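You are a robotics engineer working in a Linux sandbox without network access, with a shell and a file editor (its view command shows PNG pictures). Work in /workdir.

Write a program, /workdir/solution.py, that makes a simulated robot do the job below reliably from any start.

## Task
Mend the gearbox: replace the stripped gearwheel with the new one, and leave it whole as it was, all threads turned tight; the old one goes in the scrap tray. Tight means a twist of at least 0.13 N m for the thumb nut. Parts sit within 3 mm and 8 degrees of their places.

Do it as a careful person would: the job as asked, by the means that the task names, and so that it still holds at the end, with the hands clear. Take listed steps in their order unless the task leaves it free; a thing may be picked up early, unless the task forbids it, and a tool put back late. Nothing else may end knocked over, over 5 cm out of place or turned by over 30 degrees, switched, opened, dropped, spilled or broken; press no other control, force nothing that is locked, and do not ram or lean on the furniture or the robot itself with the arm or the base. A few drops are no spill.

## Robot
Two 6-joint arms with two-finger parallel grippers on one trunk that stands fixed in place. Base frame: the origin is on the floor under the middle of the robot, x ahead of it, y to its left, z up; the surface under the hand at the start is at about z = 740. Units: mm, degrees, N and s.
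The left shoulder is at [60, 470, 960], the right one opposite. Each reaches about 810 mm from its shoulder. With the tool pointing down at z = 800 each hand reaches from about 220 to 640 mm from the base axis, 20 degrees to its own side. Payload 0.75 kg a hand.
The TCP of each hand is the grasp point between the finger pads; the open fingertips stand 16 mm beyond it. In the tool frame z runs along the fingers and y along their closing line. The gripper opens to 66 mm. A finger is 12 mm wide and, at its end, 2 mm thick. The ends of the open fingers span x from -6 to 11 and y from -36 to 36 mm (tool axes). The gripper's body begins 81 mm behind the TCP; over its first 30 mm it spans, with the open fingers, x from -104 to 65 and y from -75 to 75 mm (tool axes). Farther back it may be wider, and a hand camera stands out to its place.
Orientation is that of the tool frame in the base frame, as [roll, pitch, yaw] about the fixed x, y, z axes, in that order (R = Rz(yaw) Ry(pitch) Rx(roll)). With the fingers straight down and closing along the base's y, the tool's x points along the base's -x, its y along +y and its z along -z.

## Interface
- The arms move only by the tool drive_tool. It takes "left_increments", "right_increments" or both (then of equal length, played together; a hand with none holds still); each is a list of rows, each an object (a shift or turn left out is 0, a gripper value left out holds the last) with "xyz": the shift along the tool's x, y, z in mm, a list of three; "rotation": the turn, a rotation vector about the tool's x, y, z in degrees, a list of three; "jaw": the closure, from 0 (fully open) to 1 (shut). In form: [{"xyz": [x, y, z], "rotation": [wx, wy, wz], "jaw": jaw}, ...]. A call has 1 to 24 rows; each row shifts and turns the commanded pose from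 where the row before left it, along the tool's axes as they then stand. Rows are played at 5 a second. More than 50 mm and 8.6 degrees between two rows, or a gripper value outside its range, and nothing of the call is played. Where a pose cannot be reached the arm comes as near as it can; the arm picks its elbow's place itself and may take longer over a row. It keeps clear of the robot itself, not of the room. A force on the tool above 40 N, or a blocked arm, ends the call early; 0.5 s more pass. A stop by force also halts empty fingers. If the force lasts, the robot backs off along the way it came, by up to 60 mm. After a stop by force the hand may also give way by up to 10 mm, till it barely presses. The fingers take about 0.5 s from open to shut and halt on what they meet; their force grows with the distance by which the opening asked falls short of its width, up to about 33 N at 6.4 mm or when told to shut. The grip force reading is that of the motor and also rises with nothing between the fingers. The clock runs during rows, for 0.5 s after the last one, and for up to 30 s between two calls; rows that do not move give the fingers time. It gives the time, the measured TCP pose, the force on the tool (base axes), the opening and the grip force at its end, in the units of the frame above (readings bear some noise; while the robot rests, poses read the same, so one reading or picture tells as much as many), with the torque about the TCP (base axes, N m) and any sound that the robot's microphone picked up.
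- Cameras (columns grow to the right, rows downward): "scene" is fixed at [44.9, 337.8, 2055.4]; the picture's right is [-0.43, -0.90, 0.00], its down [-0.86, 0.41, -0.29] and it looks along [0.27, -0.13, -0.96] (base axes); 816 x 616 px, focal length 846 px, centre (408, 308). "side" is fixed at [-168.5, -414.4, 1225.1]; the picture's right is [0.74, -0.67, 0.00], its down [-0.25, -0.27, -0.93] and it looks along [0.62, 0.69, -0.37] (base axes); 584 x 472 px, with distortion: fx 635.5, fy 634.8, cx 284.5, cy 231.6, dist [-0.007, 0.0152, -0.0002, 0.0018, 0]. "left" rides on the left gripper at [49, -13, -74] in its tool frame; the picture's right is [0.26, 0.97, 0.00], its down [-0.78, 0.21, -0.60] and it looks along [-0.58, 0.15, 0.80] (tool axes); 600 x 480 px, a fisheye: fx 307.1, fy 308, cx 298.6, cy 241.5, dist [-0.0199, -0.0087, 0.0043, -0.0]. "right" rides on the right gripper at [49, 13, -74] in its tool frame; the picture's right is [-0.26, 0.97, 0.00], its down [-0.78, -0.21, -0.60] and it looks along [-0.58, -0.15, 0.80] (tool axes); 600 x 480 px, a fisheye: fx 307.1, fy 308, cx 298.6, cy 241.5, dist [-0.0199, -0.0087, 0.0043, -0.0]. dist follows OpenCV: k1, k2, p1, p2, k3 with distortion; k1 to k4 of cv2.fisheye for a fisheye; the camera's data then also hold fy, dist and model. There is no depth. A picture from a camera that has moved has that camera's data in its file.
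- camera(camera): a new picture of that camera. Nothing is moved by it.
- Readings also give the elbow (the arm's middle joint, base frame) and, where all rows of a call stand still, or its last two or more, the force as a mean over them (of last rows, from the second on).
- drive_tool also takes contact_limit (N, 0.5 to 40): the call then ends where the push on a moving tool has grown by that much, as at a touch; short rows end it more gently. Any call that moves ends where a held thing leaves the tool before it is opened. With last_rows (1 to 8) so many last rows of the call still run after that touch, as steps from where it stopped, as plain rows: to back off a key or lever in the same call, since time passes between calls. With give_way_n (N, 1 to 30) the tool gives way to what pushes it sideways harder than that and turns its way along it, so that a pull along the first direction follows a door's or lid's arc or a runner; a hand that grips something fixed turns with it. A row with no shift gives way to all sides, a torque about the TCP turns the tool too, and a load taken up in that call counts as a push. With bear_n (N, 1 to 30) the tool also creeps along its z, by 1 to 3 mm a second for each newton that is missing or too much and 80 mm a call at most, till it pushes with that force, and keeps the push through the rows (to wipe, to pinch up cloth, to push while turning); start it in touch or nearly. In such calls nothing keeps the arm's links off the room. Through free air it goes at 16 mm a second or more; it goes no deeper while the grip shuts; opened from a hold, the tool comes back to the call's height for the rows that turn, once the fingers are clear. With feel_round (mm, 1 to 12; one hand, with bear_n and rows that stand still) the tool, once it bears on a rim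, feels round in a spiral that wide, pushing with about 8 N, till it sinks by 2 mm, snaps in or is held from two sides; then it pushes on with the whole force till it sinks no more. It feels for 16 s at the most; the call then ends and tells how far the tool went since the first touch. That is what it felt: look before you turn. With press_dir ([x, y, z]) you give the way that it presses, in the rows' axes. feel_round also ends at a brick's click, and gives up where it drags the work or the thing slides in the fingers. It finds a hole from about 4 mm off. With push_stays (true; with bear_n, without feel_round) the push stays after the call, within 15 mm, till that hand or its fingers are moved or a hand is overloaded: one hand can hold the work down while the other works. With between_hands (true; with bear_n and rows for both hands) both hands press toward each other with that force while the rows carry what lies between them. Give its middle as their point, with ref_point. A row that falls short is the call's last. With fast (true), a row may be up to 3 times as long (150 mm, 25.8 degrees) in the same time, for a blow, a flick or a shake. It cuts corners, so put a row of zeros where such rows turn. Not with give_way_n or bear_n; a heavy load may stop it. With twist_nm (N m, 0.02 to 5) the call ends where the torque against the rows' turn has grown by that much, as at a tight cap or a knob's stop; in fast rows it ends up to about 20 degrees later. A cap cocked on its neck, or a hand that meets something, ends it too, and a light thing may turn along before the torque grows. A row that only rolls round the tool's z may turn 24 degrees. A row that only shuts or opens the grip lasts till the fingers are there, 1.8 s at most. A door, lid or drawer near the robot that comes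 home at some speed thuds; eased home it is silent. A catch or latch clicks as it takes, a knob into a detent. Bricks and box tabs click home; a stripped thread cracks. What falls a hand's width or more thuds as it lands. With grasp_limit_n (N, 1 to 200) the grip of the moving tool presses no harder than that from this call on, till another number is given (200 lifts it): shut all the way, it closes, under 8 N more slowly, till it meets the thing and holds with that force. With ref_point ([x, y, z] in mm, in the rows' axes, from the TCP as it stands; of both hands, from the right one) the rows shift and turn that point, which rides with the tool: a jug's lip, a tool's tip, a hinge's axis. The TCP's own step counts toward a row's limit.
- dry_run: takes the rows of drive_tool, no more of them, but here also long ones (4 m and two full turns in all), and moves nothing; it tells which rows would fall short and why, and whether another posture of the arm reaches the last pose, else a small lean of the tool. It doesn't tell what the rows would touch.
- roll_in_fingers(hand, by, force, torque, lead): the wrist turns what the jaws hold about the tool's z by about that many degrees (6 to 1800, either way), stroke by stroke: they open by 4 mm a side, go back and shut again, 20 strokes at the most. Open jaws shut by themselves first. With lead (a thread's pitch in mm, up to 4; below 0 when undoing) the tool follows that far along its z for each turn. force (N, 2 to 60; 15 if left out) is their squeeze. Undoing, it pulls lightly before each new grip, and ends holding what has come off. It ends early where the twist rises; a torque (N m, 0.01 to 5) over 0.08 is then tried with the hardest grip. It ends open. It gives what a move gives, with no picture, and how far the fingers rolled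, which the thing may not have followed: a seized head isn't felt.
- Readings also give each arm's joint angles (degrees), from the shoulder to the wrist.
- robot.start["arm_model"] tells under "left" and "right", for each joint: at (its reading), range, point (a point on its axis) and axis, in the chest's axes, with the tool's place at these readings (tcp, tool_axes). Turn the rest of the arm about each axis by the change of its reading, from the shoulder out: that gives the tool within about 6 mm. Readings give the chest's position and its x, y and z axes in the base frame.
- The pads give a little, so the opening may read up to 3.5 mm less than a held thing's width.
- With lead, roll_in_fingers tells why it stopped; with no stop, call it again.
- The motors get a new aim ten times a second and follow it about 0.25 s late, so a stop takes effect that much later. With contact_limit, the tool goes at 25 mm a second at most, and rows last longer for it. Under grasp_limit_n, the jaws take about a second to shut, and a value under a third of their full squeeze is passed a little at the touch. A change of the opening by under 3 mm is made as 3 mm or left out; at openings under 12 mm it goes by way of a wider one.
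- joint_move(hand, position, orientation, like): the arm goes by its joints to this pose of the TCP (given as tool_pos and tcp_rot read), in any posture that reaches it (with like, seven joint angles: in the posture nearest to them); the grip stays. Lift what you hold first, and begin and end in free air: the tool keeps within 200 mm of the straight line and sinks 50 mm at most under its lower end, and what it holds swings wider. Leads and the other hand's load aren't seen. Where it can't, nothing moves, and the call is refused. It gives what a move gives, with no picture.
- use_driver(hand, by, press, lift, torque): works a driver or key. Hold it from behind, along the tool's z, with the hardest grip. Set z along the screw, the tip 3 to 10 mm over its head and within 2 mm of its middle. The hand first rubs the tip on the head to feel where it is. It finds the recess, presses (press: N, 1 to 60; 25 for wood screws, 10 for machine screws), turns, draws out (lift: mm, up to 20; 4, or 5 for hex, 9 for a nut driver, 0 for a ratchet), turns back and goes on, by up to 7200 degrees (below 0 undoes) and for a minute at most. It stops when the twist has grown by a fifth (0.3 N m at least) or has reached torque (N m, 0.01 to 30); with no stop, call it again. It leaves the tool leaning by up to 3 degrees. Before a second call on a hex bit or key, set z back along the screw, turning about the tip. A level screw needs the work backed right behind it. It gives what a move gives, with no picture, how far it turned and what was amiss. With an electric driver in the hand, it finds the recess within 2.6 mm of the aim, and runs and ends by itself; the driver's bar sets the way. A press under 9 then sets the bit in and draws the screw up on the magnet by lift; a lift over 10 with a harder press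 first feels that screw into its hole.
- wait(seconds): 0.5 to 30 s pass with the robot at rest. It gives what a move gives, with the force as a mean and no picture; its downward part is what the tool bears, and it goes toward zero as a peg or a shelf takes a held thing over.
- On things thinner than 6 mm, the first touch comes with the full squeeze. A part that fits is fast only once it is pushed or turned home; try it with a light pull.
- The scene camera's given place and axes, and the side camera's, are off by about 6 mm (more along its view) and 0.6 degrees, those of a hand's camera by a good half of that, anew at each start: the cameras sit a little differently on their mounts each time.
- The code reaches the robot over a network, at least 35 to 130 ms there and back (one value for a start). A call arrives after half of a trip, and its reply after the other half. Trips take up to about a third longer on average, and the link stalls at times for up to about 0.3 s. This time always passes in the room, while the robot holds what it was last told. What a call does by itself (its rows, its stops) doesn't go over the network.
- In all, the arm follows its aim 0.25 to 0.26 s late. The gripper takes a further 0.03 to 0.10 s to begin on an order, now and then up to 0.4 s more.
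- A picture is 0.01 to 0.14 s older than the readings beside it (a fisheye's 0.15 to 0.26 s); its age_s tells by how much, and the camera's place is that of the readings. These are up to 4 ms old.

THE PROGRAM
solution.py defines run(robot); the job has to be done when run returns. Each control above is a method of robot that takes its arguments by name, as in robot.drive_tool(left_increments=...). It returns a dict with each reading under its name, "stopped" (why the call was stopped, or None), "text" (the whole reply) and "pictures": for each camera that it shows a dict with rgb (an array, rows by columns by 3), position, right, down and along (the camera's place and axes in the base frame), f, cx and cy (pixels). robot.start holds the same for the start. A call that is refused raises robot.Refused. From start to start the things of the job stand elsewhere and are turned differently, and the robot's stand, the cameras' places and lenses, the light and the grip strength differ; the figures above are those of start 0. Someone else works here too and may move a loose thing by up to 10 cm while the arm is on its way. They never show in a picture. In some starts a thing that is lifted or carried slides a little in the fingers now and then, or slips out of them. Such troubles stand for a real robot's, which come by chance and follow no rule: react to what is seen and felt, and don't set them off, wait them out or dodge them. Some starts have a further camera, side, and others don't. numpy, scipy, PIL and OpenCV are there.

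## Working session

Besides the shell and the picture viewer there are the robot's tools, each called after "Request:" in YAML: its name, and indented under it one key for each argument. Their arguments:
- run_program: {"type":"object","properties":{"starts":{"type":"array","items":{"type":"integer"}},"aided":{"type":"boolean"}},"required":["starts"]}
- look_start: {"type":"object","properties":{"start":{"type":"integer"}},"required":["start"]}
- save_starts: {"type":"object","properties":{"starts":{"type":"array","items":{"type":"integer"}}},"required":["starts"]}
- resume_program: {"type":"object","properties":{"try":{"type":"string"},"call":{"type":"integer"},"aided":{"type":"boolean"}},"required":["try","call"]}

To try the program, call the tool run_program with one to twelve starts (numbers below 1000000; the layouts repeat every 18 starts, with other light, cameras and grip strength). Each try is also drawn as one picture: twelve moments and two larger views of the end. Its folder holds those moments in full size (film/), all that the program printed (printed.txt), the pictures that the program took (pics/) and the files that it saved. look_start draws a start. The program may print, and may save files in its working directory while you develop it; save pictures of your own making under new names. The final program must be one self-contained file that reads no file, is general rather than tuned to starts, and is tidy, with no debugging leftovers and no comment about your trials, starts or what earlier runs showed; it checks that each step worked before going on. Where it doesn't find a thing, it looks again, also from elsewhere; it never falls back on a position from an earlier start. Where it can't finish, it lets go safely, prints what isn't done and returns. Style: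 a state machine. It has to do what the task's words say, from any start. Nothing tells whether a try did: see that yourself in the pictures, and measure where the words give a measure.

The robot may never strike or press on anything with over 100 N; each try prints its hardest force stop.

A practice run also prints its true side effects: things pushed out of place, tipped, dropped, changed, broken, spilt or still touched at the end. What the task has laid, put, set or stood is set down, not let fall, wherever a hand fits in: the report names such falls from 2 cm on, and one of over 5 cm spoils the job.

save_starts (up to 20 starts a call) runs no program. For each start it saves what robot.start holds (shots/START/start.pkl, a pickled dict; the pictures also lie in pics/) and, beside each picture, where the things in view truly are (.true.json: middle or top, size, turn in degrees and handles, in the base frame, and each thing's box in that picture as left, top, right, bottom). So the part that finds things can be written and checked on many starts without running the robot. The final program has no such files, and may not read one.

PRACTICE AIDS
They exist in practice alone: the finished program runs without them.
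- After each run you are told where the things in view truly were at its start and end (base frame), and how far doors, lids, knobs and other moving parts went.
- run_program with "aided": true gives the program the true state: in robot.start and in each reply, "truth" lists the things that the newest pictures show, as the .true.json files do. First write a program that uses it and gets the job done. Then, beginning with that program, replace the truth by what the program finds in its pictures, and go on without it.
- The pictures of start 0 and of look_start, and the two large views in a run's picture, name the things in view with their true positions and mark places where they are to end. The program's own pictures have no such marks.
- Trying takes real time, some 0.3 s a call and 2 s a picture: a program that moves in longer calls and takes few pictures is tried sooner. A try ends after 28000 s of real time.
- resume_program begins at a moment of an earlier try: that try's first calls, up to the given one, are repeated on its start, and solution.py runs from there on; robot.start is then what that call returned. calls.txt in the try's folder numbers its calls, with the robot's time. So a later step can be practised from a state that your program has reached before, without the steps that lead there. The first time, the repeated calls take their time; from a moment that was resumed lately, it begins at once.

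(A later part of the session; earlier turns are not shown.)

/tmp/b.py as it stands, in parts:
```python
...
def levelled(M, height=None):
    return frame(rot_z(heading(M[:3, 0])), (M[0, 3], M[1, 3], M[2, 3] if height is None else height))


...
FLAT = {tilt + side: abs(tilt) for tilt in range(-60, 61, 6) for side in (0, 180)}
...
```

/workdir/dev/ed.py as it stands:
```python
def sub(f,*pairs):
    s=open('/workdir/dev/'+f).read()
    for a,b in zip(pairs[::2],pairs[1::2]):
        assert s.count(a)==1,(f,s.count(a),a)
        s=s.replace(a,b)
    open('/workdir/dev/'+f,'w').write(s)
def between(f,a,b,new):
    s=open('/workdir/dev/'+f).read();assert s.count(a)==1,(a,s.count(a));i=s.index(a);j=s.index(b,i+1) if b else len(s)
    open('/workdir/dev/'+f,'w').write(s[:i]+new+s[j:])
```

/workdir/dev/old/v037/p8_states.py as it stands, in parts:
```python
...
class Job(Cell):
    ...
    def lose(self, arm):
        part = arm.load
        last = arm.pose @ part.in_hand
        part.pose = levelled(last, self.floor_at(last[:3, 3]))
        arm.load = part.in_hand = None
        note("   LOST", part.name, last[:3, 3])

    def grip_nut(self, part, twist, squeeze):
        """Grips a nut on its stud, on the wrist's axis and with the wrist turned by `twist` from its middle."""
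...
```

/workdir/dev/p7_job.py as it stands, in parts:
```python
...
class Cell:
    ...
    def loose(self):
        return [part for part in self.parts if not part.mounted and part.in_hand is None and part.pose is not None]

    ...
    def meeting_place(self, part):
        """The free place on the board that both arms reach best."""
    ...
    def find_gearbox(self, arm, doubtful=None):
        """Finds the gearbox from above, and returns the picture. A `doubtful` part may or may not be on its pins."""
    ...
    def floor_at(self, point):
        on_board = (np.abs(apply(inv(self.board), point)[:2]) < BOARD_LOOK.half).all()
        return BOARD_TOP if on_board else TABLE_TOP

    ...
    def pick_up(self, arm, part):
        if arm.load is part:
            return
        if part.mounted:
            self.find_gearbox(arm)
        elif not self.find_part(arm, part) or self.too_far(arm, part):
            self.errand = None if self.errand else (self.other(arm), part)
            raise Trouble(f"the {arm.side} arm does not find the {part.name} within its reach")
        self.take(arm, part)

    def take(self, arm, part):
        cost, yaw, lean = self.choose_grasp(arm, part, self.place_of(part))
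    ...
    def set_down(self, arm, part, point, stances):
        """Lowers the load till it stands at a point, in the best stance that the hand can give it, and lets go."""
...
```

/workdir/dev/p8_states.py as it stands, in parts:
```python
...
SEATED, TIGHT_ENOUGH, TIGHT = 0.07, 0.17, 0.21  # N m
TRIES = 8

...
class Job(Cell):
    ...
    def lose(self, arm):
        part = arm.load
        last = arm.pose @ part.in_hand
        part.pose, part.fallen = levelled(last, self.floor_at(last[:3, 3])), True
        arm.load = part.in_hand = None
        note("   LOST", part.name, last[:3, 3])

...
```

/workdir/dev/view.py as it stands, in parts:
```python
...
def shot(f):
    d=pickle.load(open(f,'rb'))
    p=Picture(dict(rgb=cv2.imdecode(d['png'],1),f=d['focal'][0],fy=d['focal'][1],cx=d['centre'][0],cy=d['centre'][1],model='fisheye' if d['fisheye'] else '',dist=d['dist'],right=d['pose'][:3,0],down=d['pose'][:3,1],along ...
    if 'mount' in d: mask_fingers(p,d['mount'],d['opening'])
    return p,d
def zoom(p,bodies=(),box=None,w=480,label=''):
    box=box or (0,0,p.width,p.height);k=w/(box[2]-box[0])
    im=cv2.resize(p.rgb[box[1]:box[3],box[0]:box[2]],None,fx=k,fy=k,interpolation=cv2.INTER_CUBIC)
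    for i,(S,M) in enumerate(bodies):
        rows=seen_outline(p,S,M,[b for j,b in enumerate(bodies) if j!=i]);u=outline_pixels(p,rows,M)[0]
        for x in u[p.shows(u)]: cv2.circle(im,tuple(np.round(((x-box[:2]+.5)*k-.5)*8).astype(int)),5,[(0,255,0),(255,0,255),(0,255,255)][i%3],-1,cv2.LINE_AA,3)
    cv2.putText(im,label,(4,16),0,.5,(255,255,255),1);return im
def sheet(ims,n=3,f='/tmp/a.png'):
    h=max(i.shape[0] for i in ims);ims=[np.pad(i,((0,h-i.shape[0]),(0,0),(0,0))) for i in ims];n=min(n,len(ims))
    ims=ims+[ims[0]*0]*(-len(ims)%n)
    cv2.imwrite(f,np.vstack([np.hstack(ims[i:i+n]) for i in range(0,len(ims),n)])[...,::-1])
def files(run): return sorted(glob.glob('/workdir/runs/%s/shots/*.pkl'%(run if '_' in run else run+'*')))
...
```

Request:
run_program:
  starts: [1,3,5,7,8,10,11,12,15,16,17,95]
  aided: true

```text
start 1: the program ran to its end; ended at 1168 s after 713 calls; force stops 0; side effects: none; picture: runs/050_start1/film.png
truly, at the start (base frame, mm): gearbox bed middle [343.0, 23.0, 799.0], turned -62.0 degrees; idler gear middle [335.0, 38.0, 809.0], turned -62.0 degrees; gearwheel middle [495.0, 170.0, 753.0], turned -170.0 degrees; bearing bar middle [343.0, 23.0, 831.0], turned -62.0 degrees; thumb nut middle [314.0, 78.0, 843.0], turned -62.0 degrees; thumb nut middle [372.0, -32.0, 843.0], turned -62.0 degrees; stripped gearwheel middle [351.0, 8.0, 817.0], turned -62.0 degrees; scrap top [419.0, -137.0, 753.0], turned -113.0 degrees; scrap tray middle [419.0, -137.0, 760.0], turned -113.0 degrees; gearbox work board middle [389.0, 4.0, 744.0], turned -78.0 degrees; gearbox leaflet middle [719.0, -9.0, 873.0], turned -91.0 degrees
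truly, at the end (base frame, mm): gearbox bed middle [343.0, 26.0, 799.0], turned -62.0 degrees; idler gear middle [335.0, 41.0, 809.0], turned -62.0 degrees; gearwheel middle [351.0, 11.0, 817.0], turned -55.0 degrees; bearing bar middle [342.0, 26.0, 831.0], turned -62.0 degrees; thumb nut middle [313.0, 81.0, 843.0], turned -94.0 degrees; thumb nut middle [372.0, -28.0, 843.0], turned 158.0 degrees; stripped gearwheel middle [420.0, -137.0, 761.0], turned -126.0 degrees; scrap top [419.0, -137.0, 753.0], turned -113.0 degrees; blue club t-shirt middle [514.0, -465.0, 775.0], its own corners (two of the hem, then the upper outer ends) [[538.0, -525.0, 741.0], [491.0, -474.0, 741.0], [525.0, -359.0, 741.0], [553.0, -440.0, 741.0]], the middle of its top edge [536.0, -449.0, 817.0], 17% lying open; scrap tray middle [419.0, -137.0, 760.0], turned -113.0 degrees
While drawing the gearbox within reach: dropped on purpose.
While taking the thumb nuts off: dropped on purpose.
The gearbox is mended, its nuts tightened to 0.25 and 0.23 N m; the stripped gearwheel is in the scrap tray.

start 3: the program ran to its end; ended at 922 s after 593 calls; force stops 0; side effects: none; picture: runs/050_start3/film.png
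truly, at the start (base frame, mm): gearbox bed middle [337.0, 58.0, 799.0], turned -82.0 degrees; idler gear middle [335.0, 75.0, 809.0], turned -82.0 degrees; gearwheel middle [460.0, 145.0, 757.0], turned 149.0 degrees; bearing bar middle [337.0, 58.0, 831.0], turned -82.0 degrees; thumb nut middle [329.0, 120.0, 843.0], turned -82.0 degrees; thumb nut middle [346.0, -3.0, 843.0], turned -82.0 degrees; stripped gearwheel middle [340.0, 42.0, 817.0], turned -82.0 degrees; scrap top [417.0, -159.0, 753.0], turned 156.0 degrees; scrap tray middle [417.0, -159.0, 760.0], turned 156.0 degrees; gearbox work board middle [391.0, -10.0, 744.0], turned -82.0 degrees; gearbox leaflet middle [702.0, 39.0, 873.0], turned -95.0 degrees
truly, at the end (base frame, mm): gearbox bed middle [334.0, 61.0, 799.0], turned -83.0 degrees; idler gear middle [332.0, 77.0, 809.0], turned -83.0 degrees; gearwheel middle [336.0, 44.0, 817.0], turned 160.0 degrees; bearing bar middle [334.0, 60.0, 831.0], turned -83.0 degrees; thumb nut middle [326.0, 122.0, 843.0], turned -123.0 degrees; thumb nut middle [342.0, -1.0, 843.0], turned 97.0 degrees; stripped gearwheel middle [417.0, -160.0, 761.0], turned -119.0 degrees; scrap top [417.0, -159.0, 753.0], turned 156.0 degrees; blue club t-shirt middle [464.0, -465.0, 775.0], its own corners (two of the hem, then the upper outer ends) [[488.0, -525.0, 741.0], [441.0, -474.0, 741.0], [475.0, -359.0, 741.0], [503.0, -440.0, 741.0]], the middle of its top edge [486.0, -449.0, 817.0], 17% lying open; scrap tray middle [417.0, -159.0, 760.0], turned 156.0 degrees; tape measure middle [650.0, 554.0, 773.0], turned -115.0 degrees
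While taking the bearing bar off: dropped on purpose.
While screwing the thumb nuts tight: the left thumb nut is not where it was.
The gearbox is mended, its nuts tightened to 0.24 and 0.21 N m; the stripped gearwheel is in the scrap tray.

start 5: the program ran to its end; ended at 1061 s after 640 calls; force stops 0; side effects: none; picture: runs/050_start5/film.png
truly, at the start (base frame, mm): gearbox bed middle [422.0, 58.0, 799.0], turned -128.0 degrees; idler gear middle [433.0, 71.0, 809.0], turned -128.0 degrees; gearwheel middle [489.0, 256.0, 757.0], turned -156.0 degrees; bearing bar middle [422.0, 58.0, 831.0], turned -128.0 degrees; thumb nut middle [460.0, 107.0, 843.0], turned -128.0 degrees; thumb nut middle [385.0, 9.0, 843.0], turned -128.0 degrees; stripped gearwheel middle [412.0, 44.0, 817.0], turned -128.0 degrees; scrap top [472.0, -118.0, 753.0], turned -108.0 degrees; gearbox work board middle [402.0, 26.0, 744.0], turned -90.0 degrees; scrap tray middle [472.0, -118.0, 760.0], turned -108.0 degrees; gearbox leaflet middle [653.0, 168.0, 873.0], turned -90.0 degrees
truly, at the end (base frame, mm): gearbox bed middle [417.0, 63.0, 799.0], turned -127.0 degrees; idler gear middle [427.0, 76.0, 809.0], turned -127.0 degrees; gearwheel middle [406.0, 49.0, 817.0], turned -106.0 degrees; bearing bar middle [417.0, 63.0, 831.0], turned -127.0 degrees; thumb nut middle [455.0, 112.0, 843.0], turned 29.0 degrees; thumb nut middle [379.0, 14.0, 843.0], turned 73.0 degrees; stripped gearwheel middle [469.0, -114.0, 761.0], turned -99.0 degrees; scrap top [469.0, -117.0, 753.0], turned -109.0 degrees; blue club t-shirt middle [464.0, -465.0, 775.0], its own corners (two of the hem, then the upper outer ends) [[489.0, -525.0, 741.0], [441.0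, -474.0, 741.0], [475.0, -359.0, 741.0], [503.0, -440.0, 741.0]], the middle of its top edge [486.0, -449.0, 817.0], 17% lying open; tape measure middle [650.0, 554.0, 773.0], turned -115.0 degrees
While taking the bearing bar off: dropped on purpose.
The gearbox is mended, its nuts tightened to 0.21 and 0.22 N m; the stripped gearwheel is in the scrap tray.

start 7: the program ran to its end; ended at 884 s after 548 calls; force stops 0; side effects: none; picture: runs/050_start7/film.png
truly, at the start (base frame, mm): gearbox bed middle [347.0, 99.0, 799.0], turned -55.0 degrees; idler gear middle [337.0, 112.0, 809.0], turned -55.0 degrees; gearwheel middle [501.0, 230.0, 757.0], turned -21.0 degrees; bearing bar middle [347.0, 99.0, 831.0], turned -55.0 degrees; thumb nut middle [311.0, 149.0, 843.0], turned -55.0 degrees; thumb nut middle [383.0, 48.0, 843.0], turned -55.0 degrees; stripped gearwheel middle [357.0, 85.0, 817.0], turned -55.0 degrees; scrap top [341.0, -84.0, 753.0], turned 92.0 degrees; scrap tray middle [341.0, -84.0, 760.0], turned 92.0 degrees; gearbox work board middle [352.0, 70.0, 744.0], turned -101.0 degrees; gearbox leaflet middle [696.0, 15.0, 873.0], turned -96.0 degrees
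truly, at the end (base frame, mm): gearbox bed middle [340.0, 109.0, 799.0], turned -58.0 degrees; idler gear middle [331.0, 124.0, 809.0], turned -58.0 degrees; gearwheel middle [349.0, 95.0, 817.0], turned 27.0 degrees; bearing bar middle [340.0, 110.0, 831.0], turned -58.0 degrees; thumb nut middle [307.0, 162.0, 843.0], turned -104.0 degrees; thumb nut middle [373.0, 57.0, 843.0], turned 66.0 degrees; stripped gearwheel middle [334.0, -73.0, 761.0], turned -65.0 degrees; scrap top [340.0, -84.0, 753.0], turned 92.0 degrees; blue club t-shirt middle [464.0, -465.0, 775.0], its own corners (two of the hem, then the upper outer ends) [[488.0, -525.0, 741.0], [441.0, -474.0, 741.0], [475.0, -359.0, 741.0], [503.0, -440.0, 741.0]], the middle of its top edge [486.0, -449.0, 817.0], 17% lying open; tape measure middle [650.0, 554.0, 773.0], turned -115.0 degrees
The gearbox is mended, its nuts tightened to 0.30 and 0.24 N m; the stripped gearwheel is in the scrap tray.

start 8: the program ran to its end; ended at 1260 s after 740 calls; force stops 0; side effects: none; picture: runs/050_start8/film.png
truly, at the start (base frame, mm): gearbox bed middle [427.0, 67.0, 799.0], turned -89.0 degrees; idler gear middle [427.0, 84.0, 809.0], turned -89.0 degrees; gearwheel middle [412.0, 219.0, 757.0], turned -49.0 degrees; bearing bar middle [427.0, 67.0, 831.0], turned -89.0 degrees; thumb nut middle [426.0, 129.0, 843.0], turned -89.0 degrees; thumb nut middle [429.0, 5.0, 843.0], turned -89.0 degrees; stripped gearwheel middle [428.0, 50.0, 817.0], turned -89.0 degrees; scrap top [472.0, -93.0, 753.0], turned 166.0 degrees; gearbox work board middle [430.0, 40.0, 744.0], turned -92.0 degrees; scrap tray middle [472.0, -93.0, 760.0], turned 166.0 degrees
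truly, at the end (base frame, mm): gearbox bed middle [422.0, 68.0, 799.0], turned -89.0 degrees; idler gear middle [422.0, 85.0, 809.0], turned -89.0 degrees; gearwheel middle [422.0, 51.0, 817.0], turned 125.0 degrees; bearing bar middle [422.0, 69.0, 831.0], turned -89.0 degrees; thumb nut middle [421.0, 130.0, 843.0], turned -10.0 degrees; thumb nut middle [423.0, 6.0, 843.0], turned 132.0 degrees; stripped gearwheel middle [471.0, -94.0, 761.0], turned -159.0 degrees; scrap top [473.0, -93.0, 753.0], turned 166.0 degrees; blue club t-shirt middle [514.0, -415.0, 775.0], its own corners (two of the hem, then the upper outer ends) [[538.0, -475.0, 741.0], [491.0, -424.0, 741.0], [525.0, -309.0, 741.0], [553.0, -390.0, 741.0]], the middle of its top edge [536.0, -399.0, 817.0], 17% lying open
While taking the thumb nuts off: dropped on purpose.
While taking the thumb nuts off: dropped on purpose.
The gearbox is mended, its nuts tightened to 0.23 and 0.23 N m; the stripped gearwheel is in the scrap tray.

start 10: the program ran to its end; ended at 1157 s after 743 calls; force stops 0; side effects: none; picture: runs/050_start10/film.png
truly, at the start (base frame, mm): gearbox bed middle [412.0, 80.0, 799.0], turned -68.0 degrees; idler gear middle [406.0, 96.0, 809.0], turned -68.0 degrees; gearwheel middle [543.0, 60.0, 757.0], turned -173.0 degrees; bearing bar middle [412.0, 80.0, 831.0], turned -68.0 degrees; thumb nut middle [389.0, 138.0, 843.0], turned -68.0 degrees; thumb nut middle [435.0, 23.0, 843.0], turned -68.0 degrees; stripped gearwheel middle [419.0, 65.0, 817.0], turned -68.0 degrees; scrap top [448.0, -94.0, 753.0], turned 33.0 degrees; scrap tray middle [448.0, -94.0, 760.0], turned 33.0 degrees; gearbox work board middle [431.0, 47.0,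 744.0], turned -95.0 degrees; blue club t-shirt middle [514.0, -415.0, 775.0], its own corners (two of the hem, then the upper outer ends) [[538.0, -475.0, 741.0], [491.0, -424.0, 741.0], [525.0, -309.0, 741.0], [553.0, -390.0, 741.0]], the middle of its top edge [536.0, -399.0, 817.0], 17% lying open; gearbox leaflet middle [765.0, 44.0, 873.0], turned -86.0 degrees
truly, at the end (base frame, mm): gearbox bed middle [410.0, 83.0, 799.0], turned -68.0 degrees; idler gear middle [403.0, 99.0, 809.0], turned -68.0 degrees; gearwheel middle [416.0, 67.0, 817.0], turned -162.0 degrees; bearing bar middle [410.0, 83.0, 831.0], turned -68.0 degrees; thumb nut middle [387.0, 141.0, 843.0], turned 123.0 degrees; thumb nut middle [432.0, 25.0, 843.0], turned -62.0 degrees; stripped gearwheel middle [450.0, -98.0, 761.0], turned -121.0 degrees; scrap top [449.0, -95.0, 753.0], turned 33.0 degrees; blue club t-shirt middle [514.0, -415.0, 775.0], its own corners (two of the hem, then the upper outer ends) [[538.0, -475.0, 741.0], [491.0, -424.0, 741.0], [525.0, -309.0, 741.0], [553.0, -390.0, 741.0]], the middle of its top edge [536.0, -399.0, 817.0], 17% lying open
While drawing the gearbox within reach: dropped on purpose.
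While taking the thumb nuts off: dropped on purpose.
The gearbox is mended, its nuts tightened to 0.23 and 0.26 N m; the stripped gearwheel is in the scrap tray.

start 11: the program ran to its end; ended at 1181 s after 631 calls; force stops 0; side effects: none; picture: runs/050_start11/film.png
truly, at the start (base frame, mm): gearbox bed middle [407.0, 74.0, 799.0], turned -104.0 degrees; idler gear middle [411.0, 91.0, 809.0], turned -104.0 degrees; gearwheel middle [510.0, 122.0, 757.0], turned -79.0 degrees; bearing bar middle [406.0, 74.0, 831.0], turned -104.0 degrees; thumb nut middle [422.0, 134.0, 843.0], turned -104.0 degrees; thumb nut middle [391.0, 14.0, 843.0], turned -104.0 degrees; stripped gearwheel middle [402.0, 58.0, 817.0], turned -104.0 degrees; scrap top [459.0, -111.0, 753.0], turned -93.0 degrees; scrap tray middle [459.0, -111.0, 760.0], turned -93.0 degrees; gearbox work board middle [428.0, 59.0, 744.0], turned -93.0 degrees; blue club t-shirt middle [514.0, -415.0, 775.0], its own corners (two of the hem, then the upper outer ends) [[538.0, -475.0, 741.0], [491.0, -424.0, 741.0], [525.0, -309.0, 741.0], [553.0, -390.0, 741.0]], the middle of its top edge [536.0, -399.0, 817.0], 17% lying open
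truly, at the end (base frame, mm): gearbox bed middle [375.0, 77.0, 799.0], turned -107.0 degrees; idler gear middle [380.0, 93.0, 809.0], turned -107.0 degrees; gearwheel middle [371.0, 61.0, 817.0], turned -79.0 degrees; bearing bar middle [383.0, 217.0, 785.0], turned -88.0 degrees; thumb nut middle [487.0, 406.0, 747.0], turned -122.0 degrees; thumb nut middle [465.0, 347.0, 747.0], turned -130.0 degrees; stripped gearwheel middle [463.0, -108.0, 761.0], turned -125.0 degrees; scrap top [460.0, -111.0, 753.0], turned -93.0 degrees; blue club t-shirt middle [514.0, -415.0, 775.0], its own corners (two of the hem, then the upper outer ends) [[538.0, -475.0, 741.0], [491.0, -424.0, 741.0], [525.0, -309.0, 741.0], [553.0, -390.0, 741.0]], the middle of its top edge [536.0, -399.0, 817.0], 17% lying open
While fitting the bearing bar: dropped on purpose.
While fitting the bearing bar: the left arm does not find the bearing bar within its reach.
While fetching a part with the other arm: the right arm does not find the bearing bar within its reach.
While fitting the bearing bar: the left arm does not find the bearing bar within its reach.
While fetching a part with the other arm: the right arm does not find the bearing bar within its reach.
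While fitting the bearing bar: the left arm does not find the bearing bar within its reach.
While fetching a part with the other arm: the right arm does not find the bearing bar within its reach.
While fitting the bearing bar: the left arm does not find the bearing bar within its reach.
Not done: fitting the bearing bar; screwing the thumb nuts tight; checking the mended gearbox; putting the gearbox back.

start 12: the program ran to its end; ended at 1716 s after 646 calls; force stops 0; side effects: none; picture: runs/050_start12/film.png
truly, at the start (base frame, mm): gearbox bed middle [384.0, 77.0, 799.0], turned -83.0 degrees; idler gear middle [382.0, 94.0, 809.0], turned -83.0 degrees; gearwheel middle [411.0, 267.0, 757.0], turned 91.0 degrees; bearing bar middle [384.0, 77.0, 831.0], turned -83.0 degrees; thumb nut middle [377.0, 139.0, 843.0], turned -83.0 degrees; thumb nut middle [392.0, 15.0, 843.0], turned -83.0 degrees; stripped gearwheel middle [386.0, 60.0, 817.0], turned -83.0 degrees; scrap top [398.0, -131.0, 753.0], turned -100.0 degrees; scrap tray middle [398.0, -131.0, 760.0], turned -100.0 degrees; gearbox work board middle [389.0, 42.0, 744.0], turned -100.0 degrees; gearbox leaflet middle [671.0, 192.0, 873.0], turned -90.0 degrees; blue club t-shirt middle [464.0, -415.0, 775.0], its own corners (two of the hem, then the upper outer ends) [[488.0, -475.0, 741.0], [441.0, -424.0, 741.0], [475.0, -309.0, 741.0], [503.0, -390.0, 741.0]], the middle of its top edge [486.0, -399.0, 817.0], 17% lying open
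truly, at the end (base frame, mm): gearbox bed middle [373.0, 86.0, 799.0], turned -85.0 degrees; idler gear middle [372.0, 103.0, 809.0], turned -85.0 degrees; gearwheel middle [197.0, 35.0, 764.0], turned -179.0 degrees; bearing bar middle [371.0, 409.0, 745.0], turned -10.0 degrees; thumb nut middle [469.0, 328.0, 747.0], turned -109.0 degrees; thumb nut middle [503.0, 388.0, 747.0], turned -63.0 degrees; stripped gearwheel middle [400.0, -130.0, 761.0], turned -115.0 degrees; scrap top [399.0, -131.0, 753.0], turned -100.0 degrees; blue club t-shirt middle [464.0, -415.0, 775.0], its own corners (two of the hem, then the upper outer ends) [[488.0, -475.0, 741.0], [441.0, -424.0, 741.0], [475.0, -309.0, 741.0], [503.0, -390.0, 741.0]], the middle of its top edge [486.0, -399.0, 817.0], 17% lying open; scrap tray middle [399.0, -131.0, 760.0], turned -100.0 degrees; tape measure middle [650.0, 604.0, 773.0], turned -115.0 degrees
While fitting the new gearwheel: dropped on purpose.
While fitting the new gearwheel: the left arm does not find the new gearwheel within its reach.
While fetching a part with the other arm: the right arm does not find the new gearwheel within its reach.
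While fitting the new gearwheel: the left arm does not find the new gearwheel within its reach.
While fetching a part with the other arm: the right arm does not find the new gearwheel within its reach.
While fitting the new gearwheel: the left arm does not find the new gearwheel within its reach.
While fetching a part with the other arm: the right arm does not find the new gearwheel within its reach.
While fitting the new gearwheel: the left arm does not find the new gearwheel within its reach.
Not done: fitting the new gearwheel; fitting the bearing bar; screwing the thumb nuts tight; checking the mended gearbox; putting the gearbox back.

start 15: the program ran to its end; ended at 1123 s after 661 calls; force stops 0; side effects: none; picture: runs/050_start15/film.png
truly, at the start (base frame, mm): gearbox bed middle [348.0, 41.0, 799.0], turned -87.0 degrees; idler gear middle [347.0, 58.0, 809.0], turned -87.0 degrees; gearwheel middle [456.0, 52.0, 757.0], turned -11.0 degrees; bearing bar middle [348.0, 41.0, 831.0], turned -87.0 degrees; thumb nut middle [345.0, 102.0, 843.0], turned -87.0 degrees; thumb nut middle [351.0, -21.0, 843.0], turned -87.0 degrees; stripped gearwheel middle [349.0, 24.0, 817.0], turned -87.0 degrees; scrap top [373.0, -165.0, 753.0], turned -99.0 degrees; scrap tray middle [373.0, -165.0, 760.0], turned -99.0 degrees; gearbox work board middle [360.0, 7.0, 744.0], turned -99.0 degrees; gearbox leaflet middle [666.0, 25.0, 873.0], turned -99.0 degrees
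truly, at the end (base frame, mm): gearbox bed middle [346.0, 42.0, 799.0], turned -87.0 degrees; idler gear middle [345.0, 59.0, 809.0], turned -87.0 degrees; gearwheel middle [347.0, 25.0, 817.0], turned -172.0 degrees; bearing bar middle [346.0, 41.0, 831.0], turned -87.0 degrees; thumb nut middle [343.0, 104.0, 843.0], turned 171.0 degrees; thumb nut middle [349.0, -20.0, 843.0], turned -164.0 degrees; stripped gearwheel middle [376.0, -166.0, 761.0], turned -105.0 degrees; scrap top [374.0, -166.0, 753.0], turned -99.0 degrees; blue club t-shirt middle [464.0, -465.0, 775.0], its own corners (two of the hem, then the upper outer ends) [[489.0, -525.0, 741.0], [441.0, -474.0, 741.0], [475.0, -359.0, 741.0], [503.0, -440.0, 741.0]], the middle of its top edge [486.0, -449.0, 817.0], 17% lying open; scrap tray middle [374.0, -166.0, 760.0], turned -99.0 degrees; tape measure middle [650.0, 554.0, 773.0], turned -115.0 degrees
While taking the thumb nuts off: dropped on purpose.
While taking the thumb nuts off: dropped on purpose.
The gearbox is mended, its nuts tightened to 0.25 and 0.21 N m; the stripped gearwheel is in the scrap tray.

start 16: the program ran to its end; ended at 1528 s after 801 calls; force stops 0; side effects: none; picture: runs/050_start16/film.png
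truly, at the start (base frame, mm): gearbox bed middle [355.0, 87.0, 799.0], turned -70.0 degrees; idler gear middle [349.0, 103.0, 809.0], turned -70.0 degrees; gearwheel middle [410.0, 245.0, 757.0], turned 40.0 degrees; bearing bar middle [355.0, 87.0, 831.0], turned -70.0 degrees; thumb nut middle [334.0, 146.0, 843.0], turned -70.0 degrees; thumb nut middle [376.0, 29.0, 843.0], turned -70.0 degrees; stripped gearwheel middle [361.0, 71.0, 817.0], turned -70.0 degrees; scrap top [349.0, -108.0, 753.0], turned -14.0 degrees; scrap tray middle [349.0, -108.0, 760.0], turned -14.0 degrees; gearbox work board middle [325.0, 53.0, 744.0], turned -87.0 degrees; gearbox leaflet middle [662.0, 47.0, 873.0], turned -85.0 degrees; tape measure middle [650.0, 604.0, 773.0], turned -115.0 degrees; enamel mug middle [750.0, 514.0, 780.0], turned -40.0 degrees; blue club t-shirt middle [464.0, -415.0, 775.0], its own corners (two of the hem, then the upper outer ends) [[488.0, -475.0, 741.0], [441.0, -424.0, 741.0], [475.0, -309.0, 741.0], [503.0, -390.0, 741.0]], the middle of its top edge [486.0, -399.0, 817.0], 17% lying open
truly, at the end (base frame, mm): gearbox bed middle [352.0, 86.0, 799.0], turned -74.0 degrees; idler gear middle [347.0, 102.0, 809.0], turned -74.0 degrees; gearwheel middle [356.0, 70.0, 817.0], turned 154.0 degrees; bearing bar middle [352.0, 86.0, 831.0], turned -74.0 degrees; thumb nut middle [369.0, 26.0, 843.0], turned -53.0 degrees; thumb nut middle [334.0, 145.0, 843.0], turned 68.0 degrees; stripped gearwheel middle [345.0, -94.0, 761.0], turned -81.0 degrees; scrap top [349.0, -108.0, 753.0], turned -14.0 degrees; blue club t-shirt middle [464.0, -415.0, 775.0], its own corners (two of the hem, then the upper outer ends) [[488.0, -475.0,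 741.0], [441.0, -424.0, 741.0], [475.0, -309.0, 741.0], [503.0, -390.0, 741.0]], the middle of its top edge [486.0, -399.0, 817.0], 17% lying open; tape measure middle [650.0, 604.0, 773.0], turned -115.0 degrees; scrap tray middle [349.0, -108.0, 760.0], turned -14.0 degrees
While taking the thumb nuts off: dropped on purpose.
While taking the thumb nuts off: dropped on purpose.
While taking the thumb nuts off: the left arm does not find the right thumb nut within its reach.
While fetching a part with the other arm: the right arm does not find the right thumb nut within its reach.
While taking the thumb nuts off: the left arm does not find the right thumb nut within its reach.
While fetching a part with the other arm: the right arm does not find the right thumb nut within its reach.
While screwing the thumb nuts tight: the gearbox is not where it was.
While screwing the thumb nuts tight: the gearbox is not where it was.
While screwing the thumb nuts tight: the gearbox is not where it was.
While screwing the thumb nuts tight: the gearbox is not where it was.
While screwing the thumb nuts tight: the gearbox is not where it was.
While screwing the thumb nuts tight: the gearbox is not where it was.
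While screwing the thumb nuts tight: the gearbox is not where it was.
While screwing the thumb nuts tight: the gearbox is not where it was.
Not done: screwing the thumb nuts tight; checking the mended gearbox; putting the gearbox back.

start 17: the program ran to its end; ended at 1130 s after 636 calls; force stops 0; side effects: none; picture: runs/050_start17/film.png
truly, at the start (base frame, mm): gearbox bed middle [326.0, 200.0, 799.0], turned -86.0 degrees; idler gear middle [325.0, 217.0, 809.0], turned -86.0 degrees; gearwheel middle [436.0, 254.0, 757.0], turned -82.0 degrees; bearing bar middle [326.0, 200.0, 831.0], turned -86.0 degrees; thumb nut middle [322.0, 262.0, 843.0], turned -86.0 degrees; thumb nut middle [330.0, 138.0, 843.0], turned -86.0 degrees; stripped gearwheel middle [327.0, 183.0, 817.0], turned -86.0 degrees; scrap top [457.0, -46.0, 753.0], turned -12.0 degrees; gearbox work board middle [395.0, 67.0, 744.0], turned -88.0 degrees; scrap tray middle [457.0, -46.0, 760.0], turned -12.0 degrees; gearbox leaflet middle [684.0, 144.0, 873.0], turned -101.0 degrees
truly, at the end (base frame, mm): gearbox bed middle [319.0, 204.0, 799.0], turned -92.0 degrees; idler gear middle [319.0, 220.0, 809.0], turned -92.0 degrees; gearwheel middle [318.0, 187.0, 817.0], turned -72.0 degrees; bearing bar middle [319.0, 204.0, 831.0], turned -92.0 degrees; thumb nut middle [321.0, 266.0, 843.0], turned 52.0 degrees; thumb nut middle [316.0, 142.0, 843.0], turned -45.0 degrees; stripped gearwheel middle [453.0, -38.0, 761.0], turned -66.0 degrees; scrap top [457.0, -46.0, 753.0], turned -12.0 degrees; blue club t-shirt middle [464.0, -465.0, 775.0], its own corners (two of the hem, then the upper outer ends) [[488.0, -525.0, 741.0], [441.0, -474.0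, 741.0], [475.0, -359.0, 741.0], [503.0, -440.0, 741.0]], the middle of its top edge [486.0, -449.0, 817.0], 17% lying open; tape measure middle [650.0, 554.0, 773.0], turned -115.0 degrees
While taking the thumb nuts off: dropped on purpose.
While taking the thumb nuts off: dropped on purpose.
While screwing the thumb nuts tight: the right thumb nut is not where it was.
The gearbox is mended, its nuts tightened to 0.27 and 0.22 N m; the stripped gearwheel is in the scrap tray.

start 95: the program ran to its end; ended at 1152 s after 750 calls; force stops 0; side effects: none; picture: runs/050_start95/film.png
truly, at the start (base frame, mm): gearbox bed middle [422.0, 57.0, 799.0], turned -128.0 degrees; idler gear middle [433.0, 71.0, 809.0], turned -128.0 degrees; gearwheel middle [489.0, 255.0, 757.0], turned -156.0 degrees; bearing bar middle [422.0, 57.0, 831.0], turned -128.0 degrees; thumb nut middle [460.0, 107.0, 843.0], turned -128.0 degrees; thumb nut middle [385.0, 8.0, 843.0], turned -128.0 degrees; stripped gearwheel middle [412.0, 44.0, 817.0], turned -128.0 degrees; scrap top [472.0, -118.0, 753.0], turned -108.0 degrees; gearbox work board middle [402.0, 26.0, 744.0], turned -90.0 degrees; scrap tray middle [472.0, -118.0, 760.0], turned -108.0 degrees; gearbox leaflet middle [653.0, 168.0, 873.0], turned -90.0 degrees
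truly, at the end (base frame, mm): gearbox bed middle [419.0, 63.0, 799.0], turned -127.0 degrees; idler gear middle [430.0, 76.0, 809.0], turned -128.0 degrees; gearwheel middle [409.0, 49.0, 817.0], turned -105.0 degrees; bearing bar middle [419.0, 63.0, 831.0], turned -127.0 degrees; thumb nut middle [457.0, 112.0, 843.0], turned 125.0 degrees; thumb nut middle [381.0, 14.0, 843.0], turned 153.0 degrees; stripped gearwheel middle [470.0, -109.0, 761.0], turned -173.0 degrees; scrap top [472.0, -113.0, 753.0], turned -109.0 degrees; blue club t-shirt middle [464.0, -465.0, 775.0], its own corners (two of the hem, then the upper outer ends) [[488.0, -525.0, 741.0], [441.0, -474.0, 741.0], [475.0, -359.0, 741.0], [503.0, -440.0, 741.0]], the middle of its top edge [486.0, -449.0, 817.0], 17% lying open; tape measure middle [650.0, 554.0, 773.0], turned -115.0 degrees
The gearbox is mended, its nuts tightened to 0.21 and 0.22 N m; the stripped gearwheel is in the scrap tray.
```

```bash
cd /workdir; grep -n "DROP\|TROUBLE\|LOST\|^==\|STUDY" runs/050_start16/log.txt | cut -c1-330 | head -50; tail -42 runs/050_start16/log.txt | cut -c1-160; echo; grep -n -A14 "DROP" runs/050_start11/log.txt | cut -c1-250;  ls runs/050_start11/shots | grep fallen | head -3; ls runs/050_start16/shots | tail -22 | tr '\n' ' '
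```

```text
1:== GET_READY call 0 clock 0
4:== SURVEY call 16 clock 17.80
20:== DRAW_NEAR call 27 clock 34.80
22:== REMOVE_NUTS call 27 clock 34.80
100:DROP right thumb nut from [491.23 393.41 772.87] [('gearbox bed', [354.0, 87.0, 799.0], 0), ('gearwheel', [410.0, 244.0, 757.0], 0), ('bearing bar', [354.0, 87.0, 831.0], 0), ('thumb nut', [457.0, 327.0, 747.0], 0), ('thumb nut', [516.0, 405.0, 747.0], 180), ('stripped gearwheel', [359.0, 71.0, 817.0], 0)]
101:TROUBLE dropped on purpose
102:== RECOVER call 161 clock 294.80
104:   LOST right thumb nut [491.23 393.41 772.87]
105:== REMOVE_NUTS call 167 clock 301.20
116:DROP right thumb nut from [426.26 365.73 893.29] [('gearbox bed', [354.0, 87.0, 799.0], 0), ('gearwheel', [410.0, 244.0, 757.0], 0), ('bearing bar', [354.0, 87.0, 831.0], 0), ('thumb nut', [456.0, 326.0, 747.0], 0), ('thumb nut', [633.0, 273.0, 747.0], 180), ('stripped gearwheel', [359.0, 71.0, 817.0], 0)]
117:TROUBLE dropped on purpose
118:== RECOVER call 190 clock 347.10
120:   LOST right thumb nut [426.26 365.73 893.29]
121:== REMOVE_NUTS call 195 clock 351.30
136:   STUDY failed [611.15 271.06 760.69]
148:TROUBLE the left arm does not find the right thumb nut within its reach
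149:== RECOVER call 252 clock 507.20
151:== FETCH call 257 clock 515.60
165:TROUBLE the right arm does not find the right thumb nut within its reach
166:== RECOVER call 269 clock 537.70
168:== REMOVE_NUTS call 275 clock 550.20
176:   STUDY failed [343.73 160.47 785.83]
190:   STUDY failed [608.54 270.9  755.06]
202:TROUBLE the left arm does not find the right thumb nut within its reach
203:== RECOVER call 351 clock 764.70
205:== FETCH call 356 clock 774.40
212:TROUBLE the right arm does not find the right thumb nut within its reach
213:== RECOVER call 361 clock 787.60
215:== REMOVE_NUTS call 367 clock 798.40
233:== REMOVE_BAR call 404 clock 877.60
249:== SCRAP_GEAR call 427 clock 917.70
269:== FIT_GEAR call 456 clock 962.50
301:== FIT_BAR call 485 clock 1009.20
334:== FIT_NUTS call 516 clock 1056.40
451:TROUBLE the gearbox is not where it was
452:== RECOVER call 701 clock 1348.10
454:== FIT_NUTS call 707 clock 1355.30
459:TROUBLE the gearbox is not where it was
460:== RECOVER call 714 clock 1371.90
462:== FIT_NUTS call 720 clock 1378.60
467:TROUBLE the gearbox is not where it was
468:== RECOVER call 727 clock 1394.90
470:== FIT_NUTS call 732 clock 1399.50
478:TROUBLE the gearbox is not where it was
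479:== RECOVER call 741 clock 1418.50
481:== FIT_NUTS call 747 clock 1425.80
489:TROUBLE the gearbox is not where it was
490:== RECOVER call 756 clock 1445.20
492:== FIT_NUTS call 762 clock 1452.80
497:TROUBLE the gearbox is not where it was
   weak 0.53
   score 0.53
TROUBLE the gearbox is not where it was
== RECOVER call 741 clock 1418.50
  TRUE [('gearbox bed', [352.0, 86.0, 799.0], -74.0, 0), ('gearwheel', [356.0, 70.0, 817.0], 154.0, 0), ('bearing bar', [352.0, 86.0, 831.0], -74.0, 0), ('thumb
== FIT_NUTS call 747 clock 1425.80
   find box 0.70
      fix [0.21 0.86 0.  ] box [-0.15  3.74 -0.1 ] tool [ -0.01  -0.15 190.3 ]
   weak 0.57
   score 0.57
      fix [-0.27 -0.8  -0.1 ] box [ 0.07 -3.27  0.22] tool [-62.99   1.01 137.15]
   weak 0.54
   score 0.54
TROUBLE the gearbox is not where it was
== RECOVER call 756 clock 1445.20
  TRUE [('gearbox bed', [352.0, 86.0, 799.0], -74.0, 0), ('gearwheel', [356.0, 70.0, 817.0], 154.0, 0), ('bearing bar', [352.0, 86.0, 831.0], -74.0, 0), ('thumb
== FIT_NUTS call 762 clock 1452.80
   find box 0.70
      fix [-0.    0.83 -0.03] box [ 0.25  3.36 -0.33] tool [  0.19   0.27 189.87]
   weak 0.54
   score 0.54
TROUBLE the gearbox is not where it was
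== RECOVER call 769 clock 1468.90
  TRUE [('gearbox bed', [352.0, 86.0, 799.0], -74.0, 0), ('gearwheel', [356.0, 70.0, 817.0], 154.0, 0), ('bearing bar', [352.0, 86.0, 831.0], -74.0, 0), ('thumb
== FIT_NUTS call 775 clock 1475.70
   find box 0.71
      fix [0.19 0.01 0.11] box [-0.73  0.12  0.04] tool [ -0.36  -0.5  189.43]
   weak 0.56
   score 0.56
      fix [-0.55 -1.62 -0.87] box [ 4.34 -8.7   0.2 ] tool [-66.65   0.46 138.39]
   weak 0.47
   score 0.47
TROUBLE the gearbox is not where it was
== RECOVER call 784 clock 1494.80
  TRUE [('gearbox bed', [352.0, 86.0, 799.0], -74.0, 0), ('gearwheel', [356.0, 70.0, 817.0], 154.0, 0), ('bearing bar', [352.0, 86.0, 831.0], -74.0, 0), ('thumb
== FIT_NUTS call 790 clock 1502.40
   find box 0.70
      fix [0.75 1.72 0.63] box [-3.62  8.66 -0.2 ] tool [  1.95  -0.06 189.83]
   weak 0.55
   score 0.55
TROUBLE the gearbox is not where it was
== GIVE_UP call 797 clock 1518.70

204:DROP bearing bar from [403.15 145.41 878.79] [('gearbox bed', [375.0, 77.0, 799.0], 0), ('gearwheel', [371.0, 61.0, 817.0], 0), ('bearing bar', [383.0, 217.0, 785.0], 84), ('thumb nut', [487.0, 406.0, 747.0], 0), ('thumb nut', [465.0, 347.0, 747.
205-TROUBLE dropped on purpose
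206-== RECOVER call 295 clock 520.80
207-  TRUE [('gearbox bed', [375.0, 77.0, 799.0], -107.0, 0), ('gearwheel', [371.0, 61.0, 817.0], -79.0, 0), ('bearing bar', [383.0, 217.0, 785.0], -88.0, 84), ('thumb nut', [487.0, 406.0, 747.0], -122.0, 0), ('thumb nut', [465.0, 347.0, 747.0], -130
208-   LOST bearing bar [403.15 145.41 878.79]
209-== FIT_BAR call 300 clock 524.90
210-   fallen bearing bar [(0.49, array([404., 219., 742.]), 32), (0.49, array([399., 222., 744.]), 23), (0.38, array([404., 224., 753.]), 29)]
211-   fallen bearing bar [(0.5, array([394., 227., 753.]), 32), (0.49, array([395., 228., 746.]), 29), (0.47, array([398., 228., 750.]), 12)]
212-   fallen bearing bar [(0.46, array([404.,  76., 799.]), 4), (0.45, array([404.,  76., 798.]), 1), (0.43, array([393.,  68., 826.]), 6)]
213-   fallen bearing bar [(0.59, array([405., 229., 770.]), 35), (0.47, array([393., 194., 796.]), 6), (0.45, array([393., 193., 796.]), 2)]
214-   fallen bearing bar [(0.42, array([407.,  91., 819.]), 11), (0.39, array([417., 114., 829.]), 4), (0.38, array([413., 107., 830.]), 36)]
215-   fallen bearing bar [(0.45, array([402.,  74., 799.]), 6), (0.43, array([404.,  75., 794.]), 7), (0.37, array([403.,  73., 800.]), 8)]
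216-   fallen bearing bar [(0.53, array([402., 230., 750.]), 16), (0.52, array([402., 230., 751.]), 16), (0.48, array([401., 230., 751.]), 10)]
217-   fallen bearing bar []
218-   fallen bearing bar [(0.57, array([392., 224., 791.]), 37), (0.57, array([384., 220., 795.]), 7), (0.56, array([390., 223., 791.]), 26)]
073_fallen.pkl
074_fallen.pkl
075_fallen.pkl
205_held.pkl 206_fix.pkl 207_findbox.pkl 208_fix.pkl 209_fix.pkl 210_findbox.pkl 211_fix.pkl 212_findbox.pkl 213_fix.pkl 214_findbox.pkl 215_fix.pkl 216_fix.pkl 217_findbox.pkl 218_fix.pkl 219_fix.pkl 220_findbox.pkl 221_fix.pkl 222_findbox.pkl 223_fix.pkl 224_fix.pkl 225_findbox.pkl 226_fix.pkl 
```

```bash
cd /workdir; sed -n 215,232p runs/050_start16/log.txt | cut -c1-200; sed -n 428,451p runs/050_start16/log.txt | cut -c1-160; cd dev; python - <<'E'
from view import *
ims=[]
for r,i in (('050_start16',203),('050_start16',206),('050_start16',207),('050_start16',209),('050_start11',73),('050_start11',76)):
    f=files(r)[i-1];p,d=shot(f);ims.append(zoom(p,[(d['S'],d['M'])] if '16' in r else (),label=r[4:]+' '+f.split('/')[-1][:-4],w=520))
sheet(ims)
E
```

```text
== REMOVE_NUTS call 367 clock 798.40
   fallen right thumb nut []
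   fallen right thumb nut []
   fallen right thumb nut []
   fallen right thumb nut [(0.88, array([453., 321., 742.]), 2), (0.87, array([452., 321., 742.]), 5), (0.84, array([451., 324., 737.]), 12)]
   spot left thumb nut 0.81 [ 17.87  -1.39  -0.96  -0.95  -0.34 180.  ]
   spot left thumb nut 0.81 [  17.89   -1.4    -0.95    0.99    0.3  -180.  ]
   fallen right thumb nut [(0.87, array([453., 322., 742.]), 2), (0.86, array([453., 322., 742.]), 2), (0.86, array([453., 322., 742.]), 2)]
   grasp cost 34.63
   closer 0.71 [-1.64  0.87 -0.66  0.34  0.4   0.  ]
   closer 0.81 [-0.12  0.36 -0.34  0.07  0.27 -0.  ]
   grasp right thumb nut -170.64 0 [ 0.79 -0.44  0.81  0.08 -0.16  0.  ]
   held 0.79 chg [ 1.1   0.17 -1.04 -0.71  1.3   0.  ] at [ 0.72  0.1  19.36] 25.30
parking right thumb nut [492.  392.2 740. ] 32.58
parking right thumb nut [492.  392.2 740. ] 32.58
parking right thumb nut [492.  392.2 740. ] 32.58
   held 0.89 chg [-0.16  0.1   0.07 -0.2  -0.69  0.  ] at [ 0.57  0.2  19.43] 25.30
   set down right thumb nut -85.23 0 39.48 [ 1.   -0.04  0.67 -0.1   0.38  0.14]
      fix [-0.68 -0.14 -0.05] box [ 0.76 -0.35  0.04] tool [-62.71  -2.39 126.56]
   held 0.71 chg [ 0.79  0.26 -1.48 -1.32  0.83 -0.04] at [ 0.71  0.59 19.82] 25.80
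      holes [-61.33   0.41 104.2 ]
      holes [-61.33   0.41 104.2 ]
   held 0.72 chg [ 0.17  0.06 -0.08 -0.2   0.45 -0.02] at [ 0.88  0.66 19.74] 25.80
      holes [-62.72   0.15  97.67]
PROBE 0 (np.float64(3.2037083260510286), array([-0.03,  0.13, -0.3 ,  0.11, -0.1 , -0.15])) -3.33
      holes [-62.72   0.15  97.67]
   held 0.69 chg [ 0.44 -0.01 -0.49 -0.02  0.8  -0.03] at [ 1.32  0.64 19.26] 25.80
      holes [-62.89   0.44  92.05]
   seated -0.95
      holes [-62.89   0.44  92.05]
   weak 0.68
   score 0.68
      fix [ 0.76  0.26 -0.09] box [ 0.04  1.37 -0.14] tool [-60.46   1.01 147.7 ]
   height left thumb nut 2.80 0.50
   find box 0.72
      fix [-1.29 -0.34  0.05] box [-0.1  -1.31  0.13] tool [ -1.38   0.09 188.2 ]
   weak 0.56
   score 0.56
      fix [-0.18 -0.73 -0.08] box [ 0.07 -3.13  0.18] tool [-63.46   0.79 136.26]
   weak 0.54
   score 0.54
TROUBLE the gearbox is not where it was
```

View /tmp/a.png

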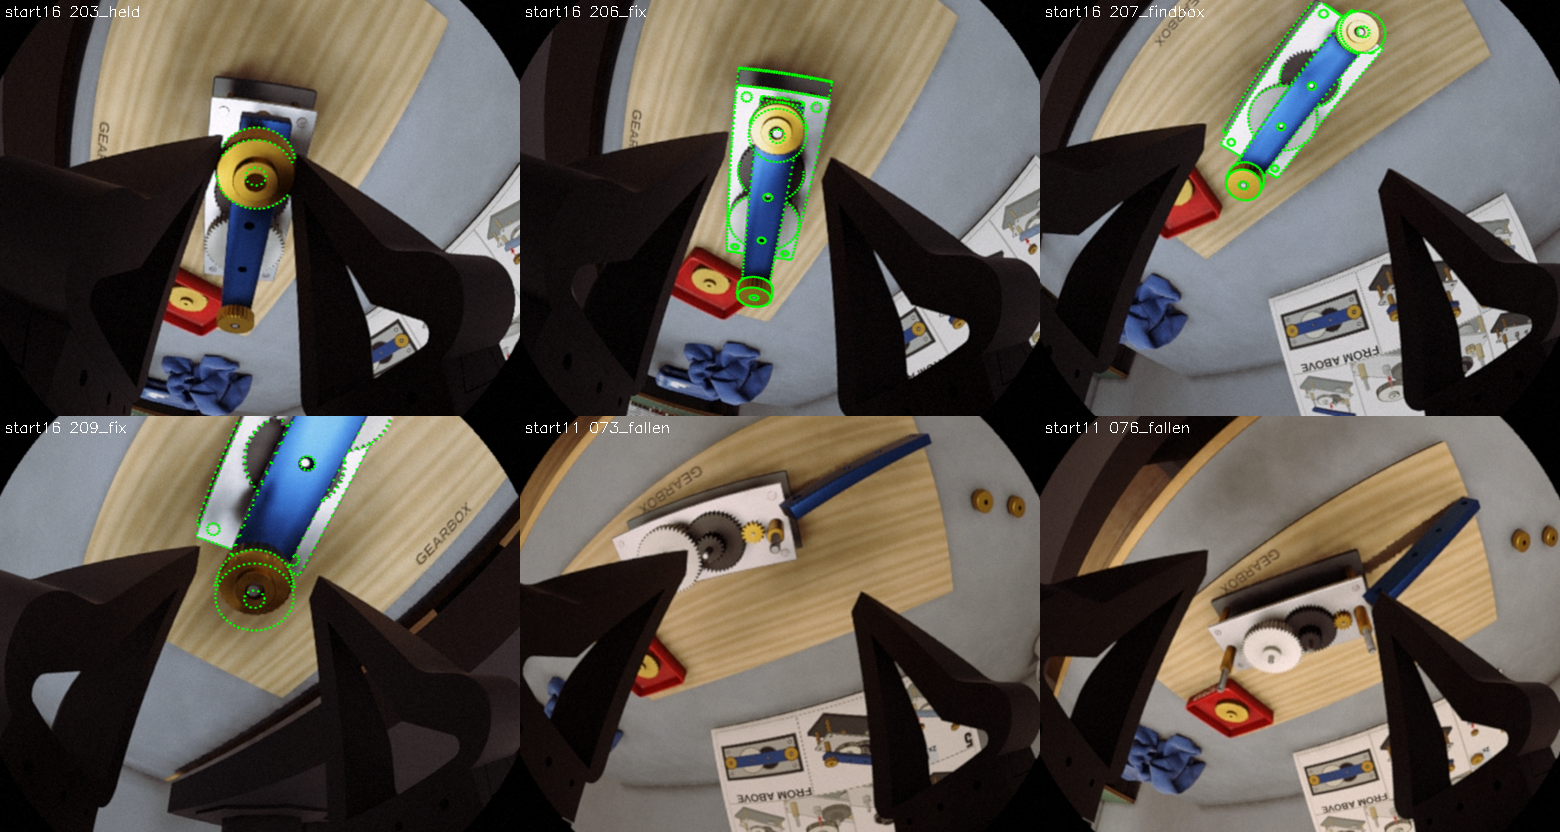

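```bash
cd /workdir/dev; python - <<'E'
from ed import *
sub('p7_job.py','self.errand = None if self.errand else (self.other(arm), part)','self.errand = self.other(arm), part')
sub('p8_states.py','''        self.find_gearbox(arm)
        self.pick_up(arm, part)
        self.set_down(arm, part, self.meeting_place(part), FLAT)
        self.errand = None
''','''        try:
            self.find_gearbox(arm)
            self.pick_up(arm, part)
            self.set_down(arm, part, self.meeting_place(part), FLAT)
        finally:
            self.errand = (arm, part) if arm.load else None
''','TRIES = 8','TRIES = 10',
'''        part.pose, part.fallen = levelled(last, self.floor_at(last[:3, 3])), True
        arm.load = part.in_hand = None
''','''        part.pose = levelled(last, self.floor_at(last[:3, 3]))
        arm.load = part.in_hand = None
        for other in self.loose():
            other.fallen |= other.look is part.look  # its twin too, since the one may be taken for the other
''')
E
grep -n "fallen" p7_job.py p8_states.py | cut -c1-170; python build.py /tmp/b.py
```

```text
p7_job.py:47:    fallen: bool = False
p7_job.py:51:        return self.shape + self.underside if self.fallen else self.shape
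p7_job.py:353:        seen = (self.spot_fallen if part.fallen else self.spot_upright)(picture, part, centre, radius)
p7_job.py:375:    def spot_fallen(self, picture, part, centre, radius):
p7_job.py:377:        for pose in fallen_places(picture, part.look, centre, radius, floors):
p7_job.py:384:        note("   fallen", part.name, [(round(s, 2), M[:3, 3].round(), round(tilt_of(M))) for M, s in sorted(fits, key=lambda f: -f[1])[:3]])
p7_job.py:386:        snap("fallen", picture, None, G=frame(p=centre), M=seen, S=part.solids, name=part.name, T=TRUTH(), radius=radius, box=self.box, board=self.board)
p7_job.py:406:                    if not part.fallen or self.too_far(arm, part) or self.study(arm, part):
p7_job.py:408:            part.fallen = True
p7_job.py:413:        """Looks at a fallen part from close by, from one side after another. True once two looks agree on how it lies."""
p7_job.py:428:                    part.fallen = tilt_of(seen) > 10
p7_job.py:429:                    part.pose = levelled(seen) if part.round and not part.fallen else seen
p7_job.py:439:        seen, score = locate(picture, part.solids, part.pose, SLANTING if part.fallen else LYING, (),
p7_job.py:440:                             45 if part.fallen else 20, (0,), (-3, 0, 3))
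p7_job.py:562:        part.pose, part.fallen = arm.pose @ part.in_hand, part.fallen or abs(tilt) > 45
p7_job.py:586:        """Puts a part on the table, upright. One that has fallen on its back is turned over a quarter at a time."""
p8_states.py:290:            if self.check_hold(arm) and not part.fallen:
p8_states.py:301:            other.fallen |= other.look is part.look  # its twin too, since the one may be taken for the other
/tmp/b.py 2034 lines
```

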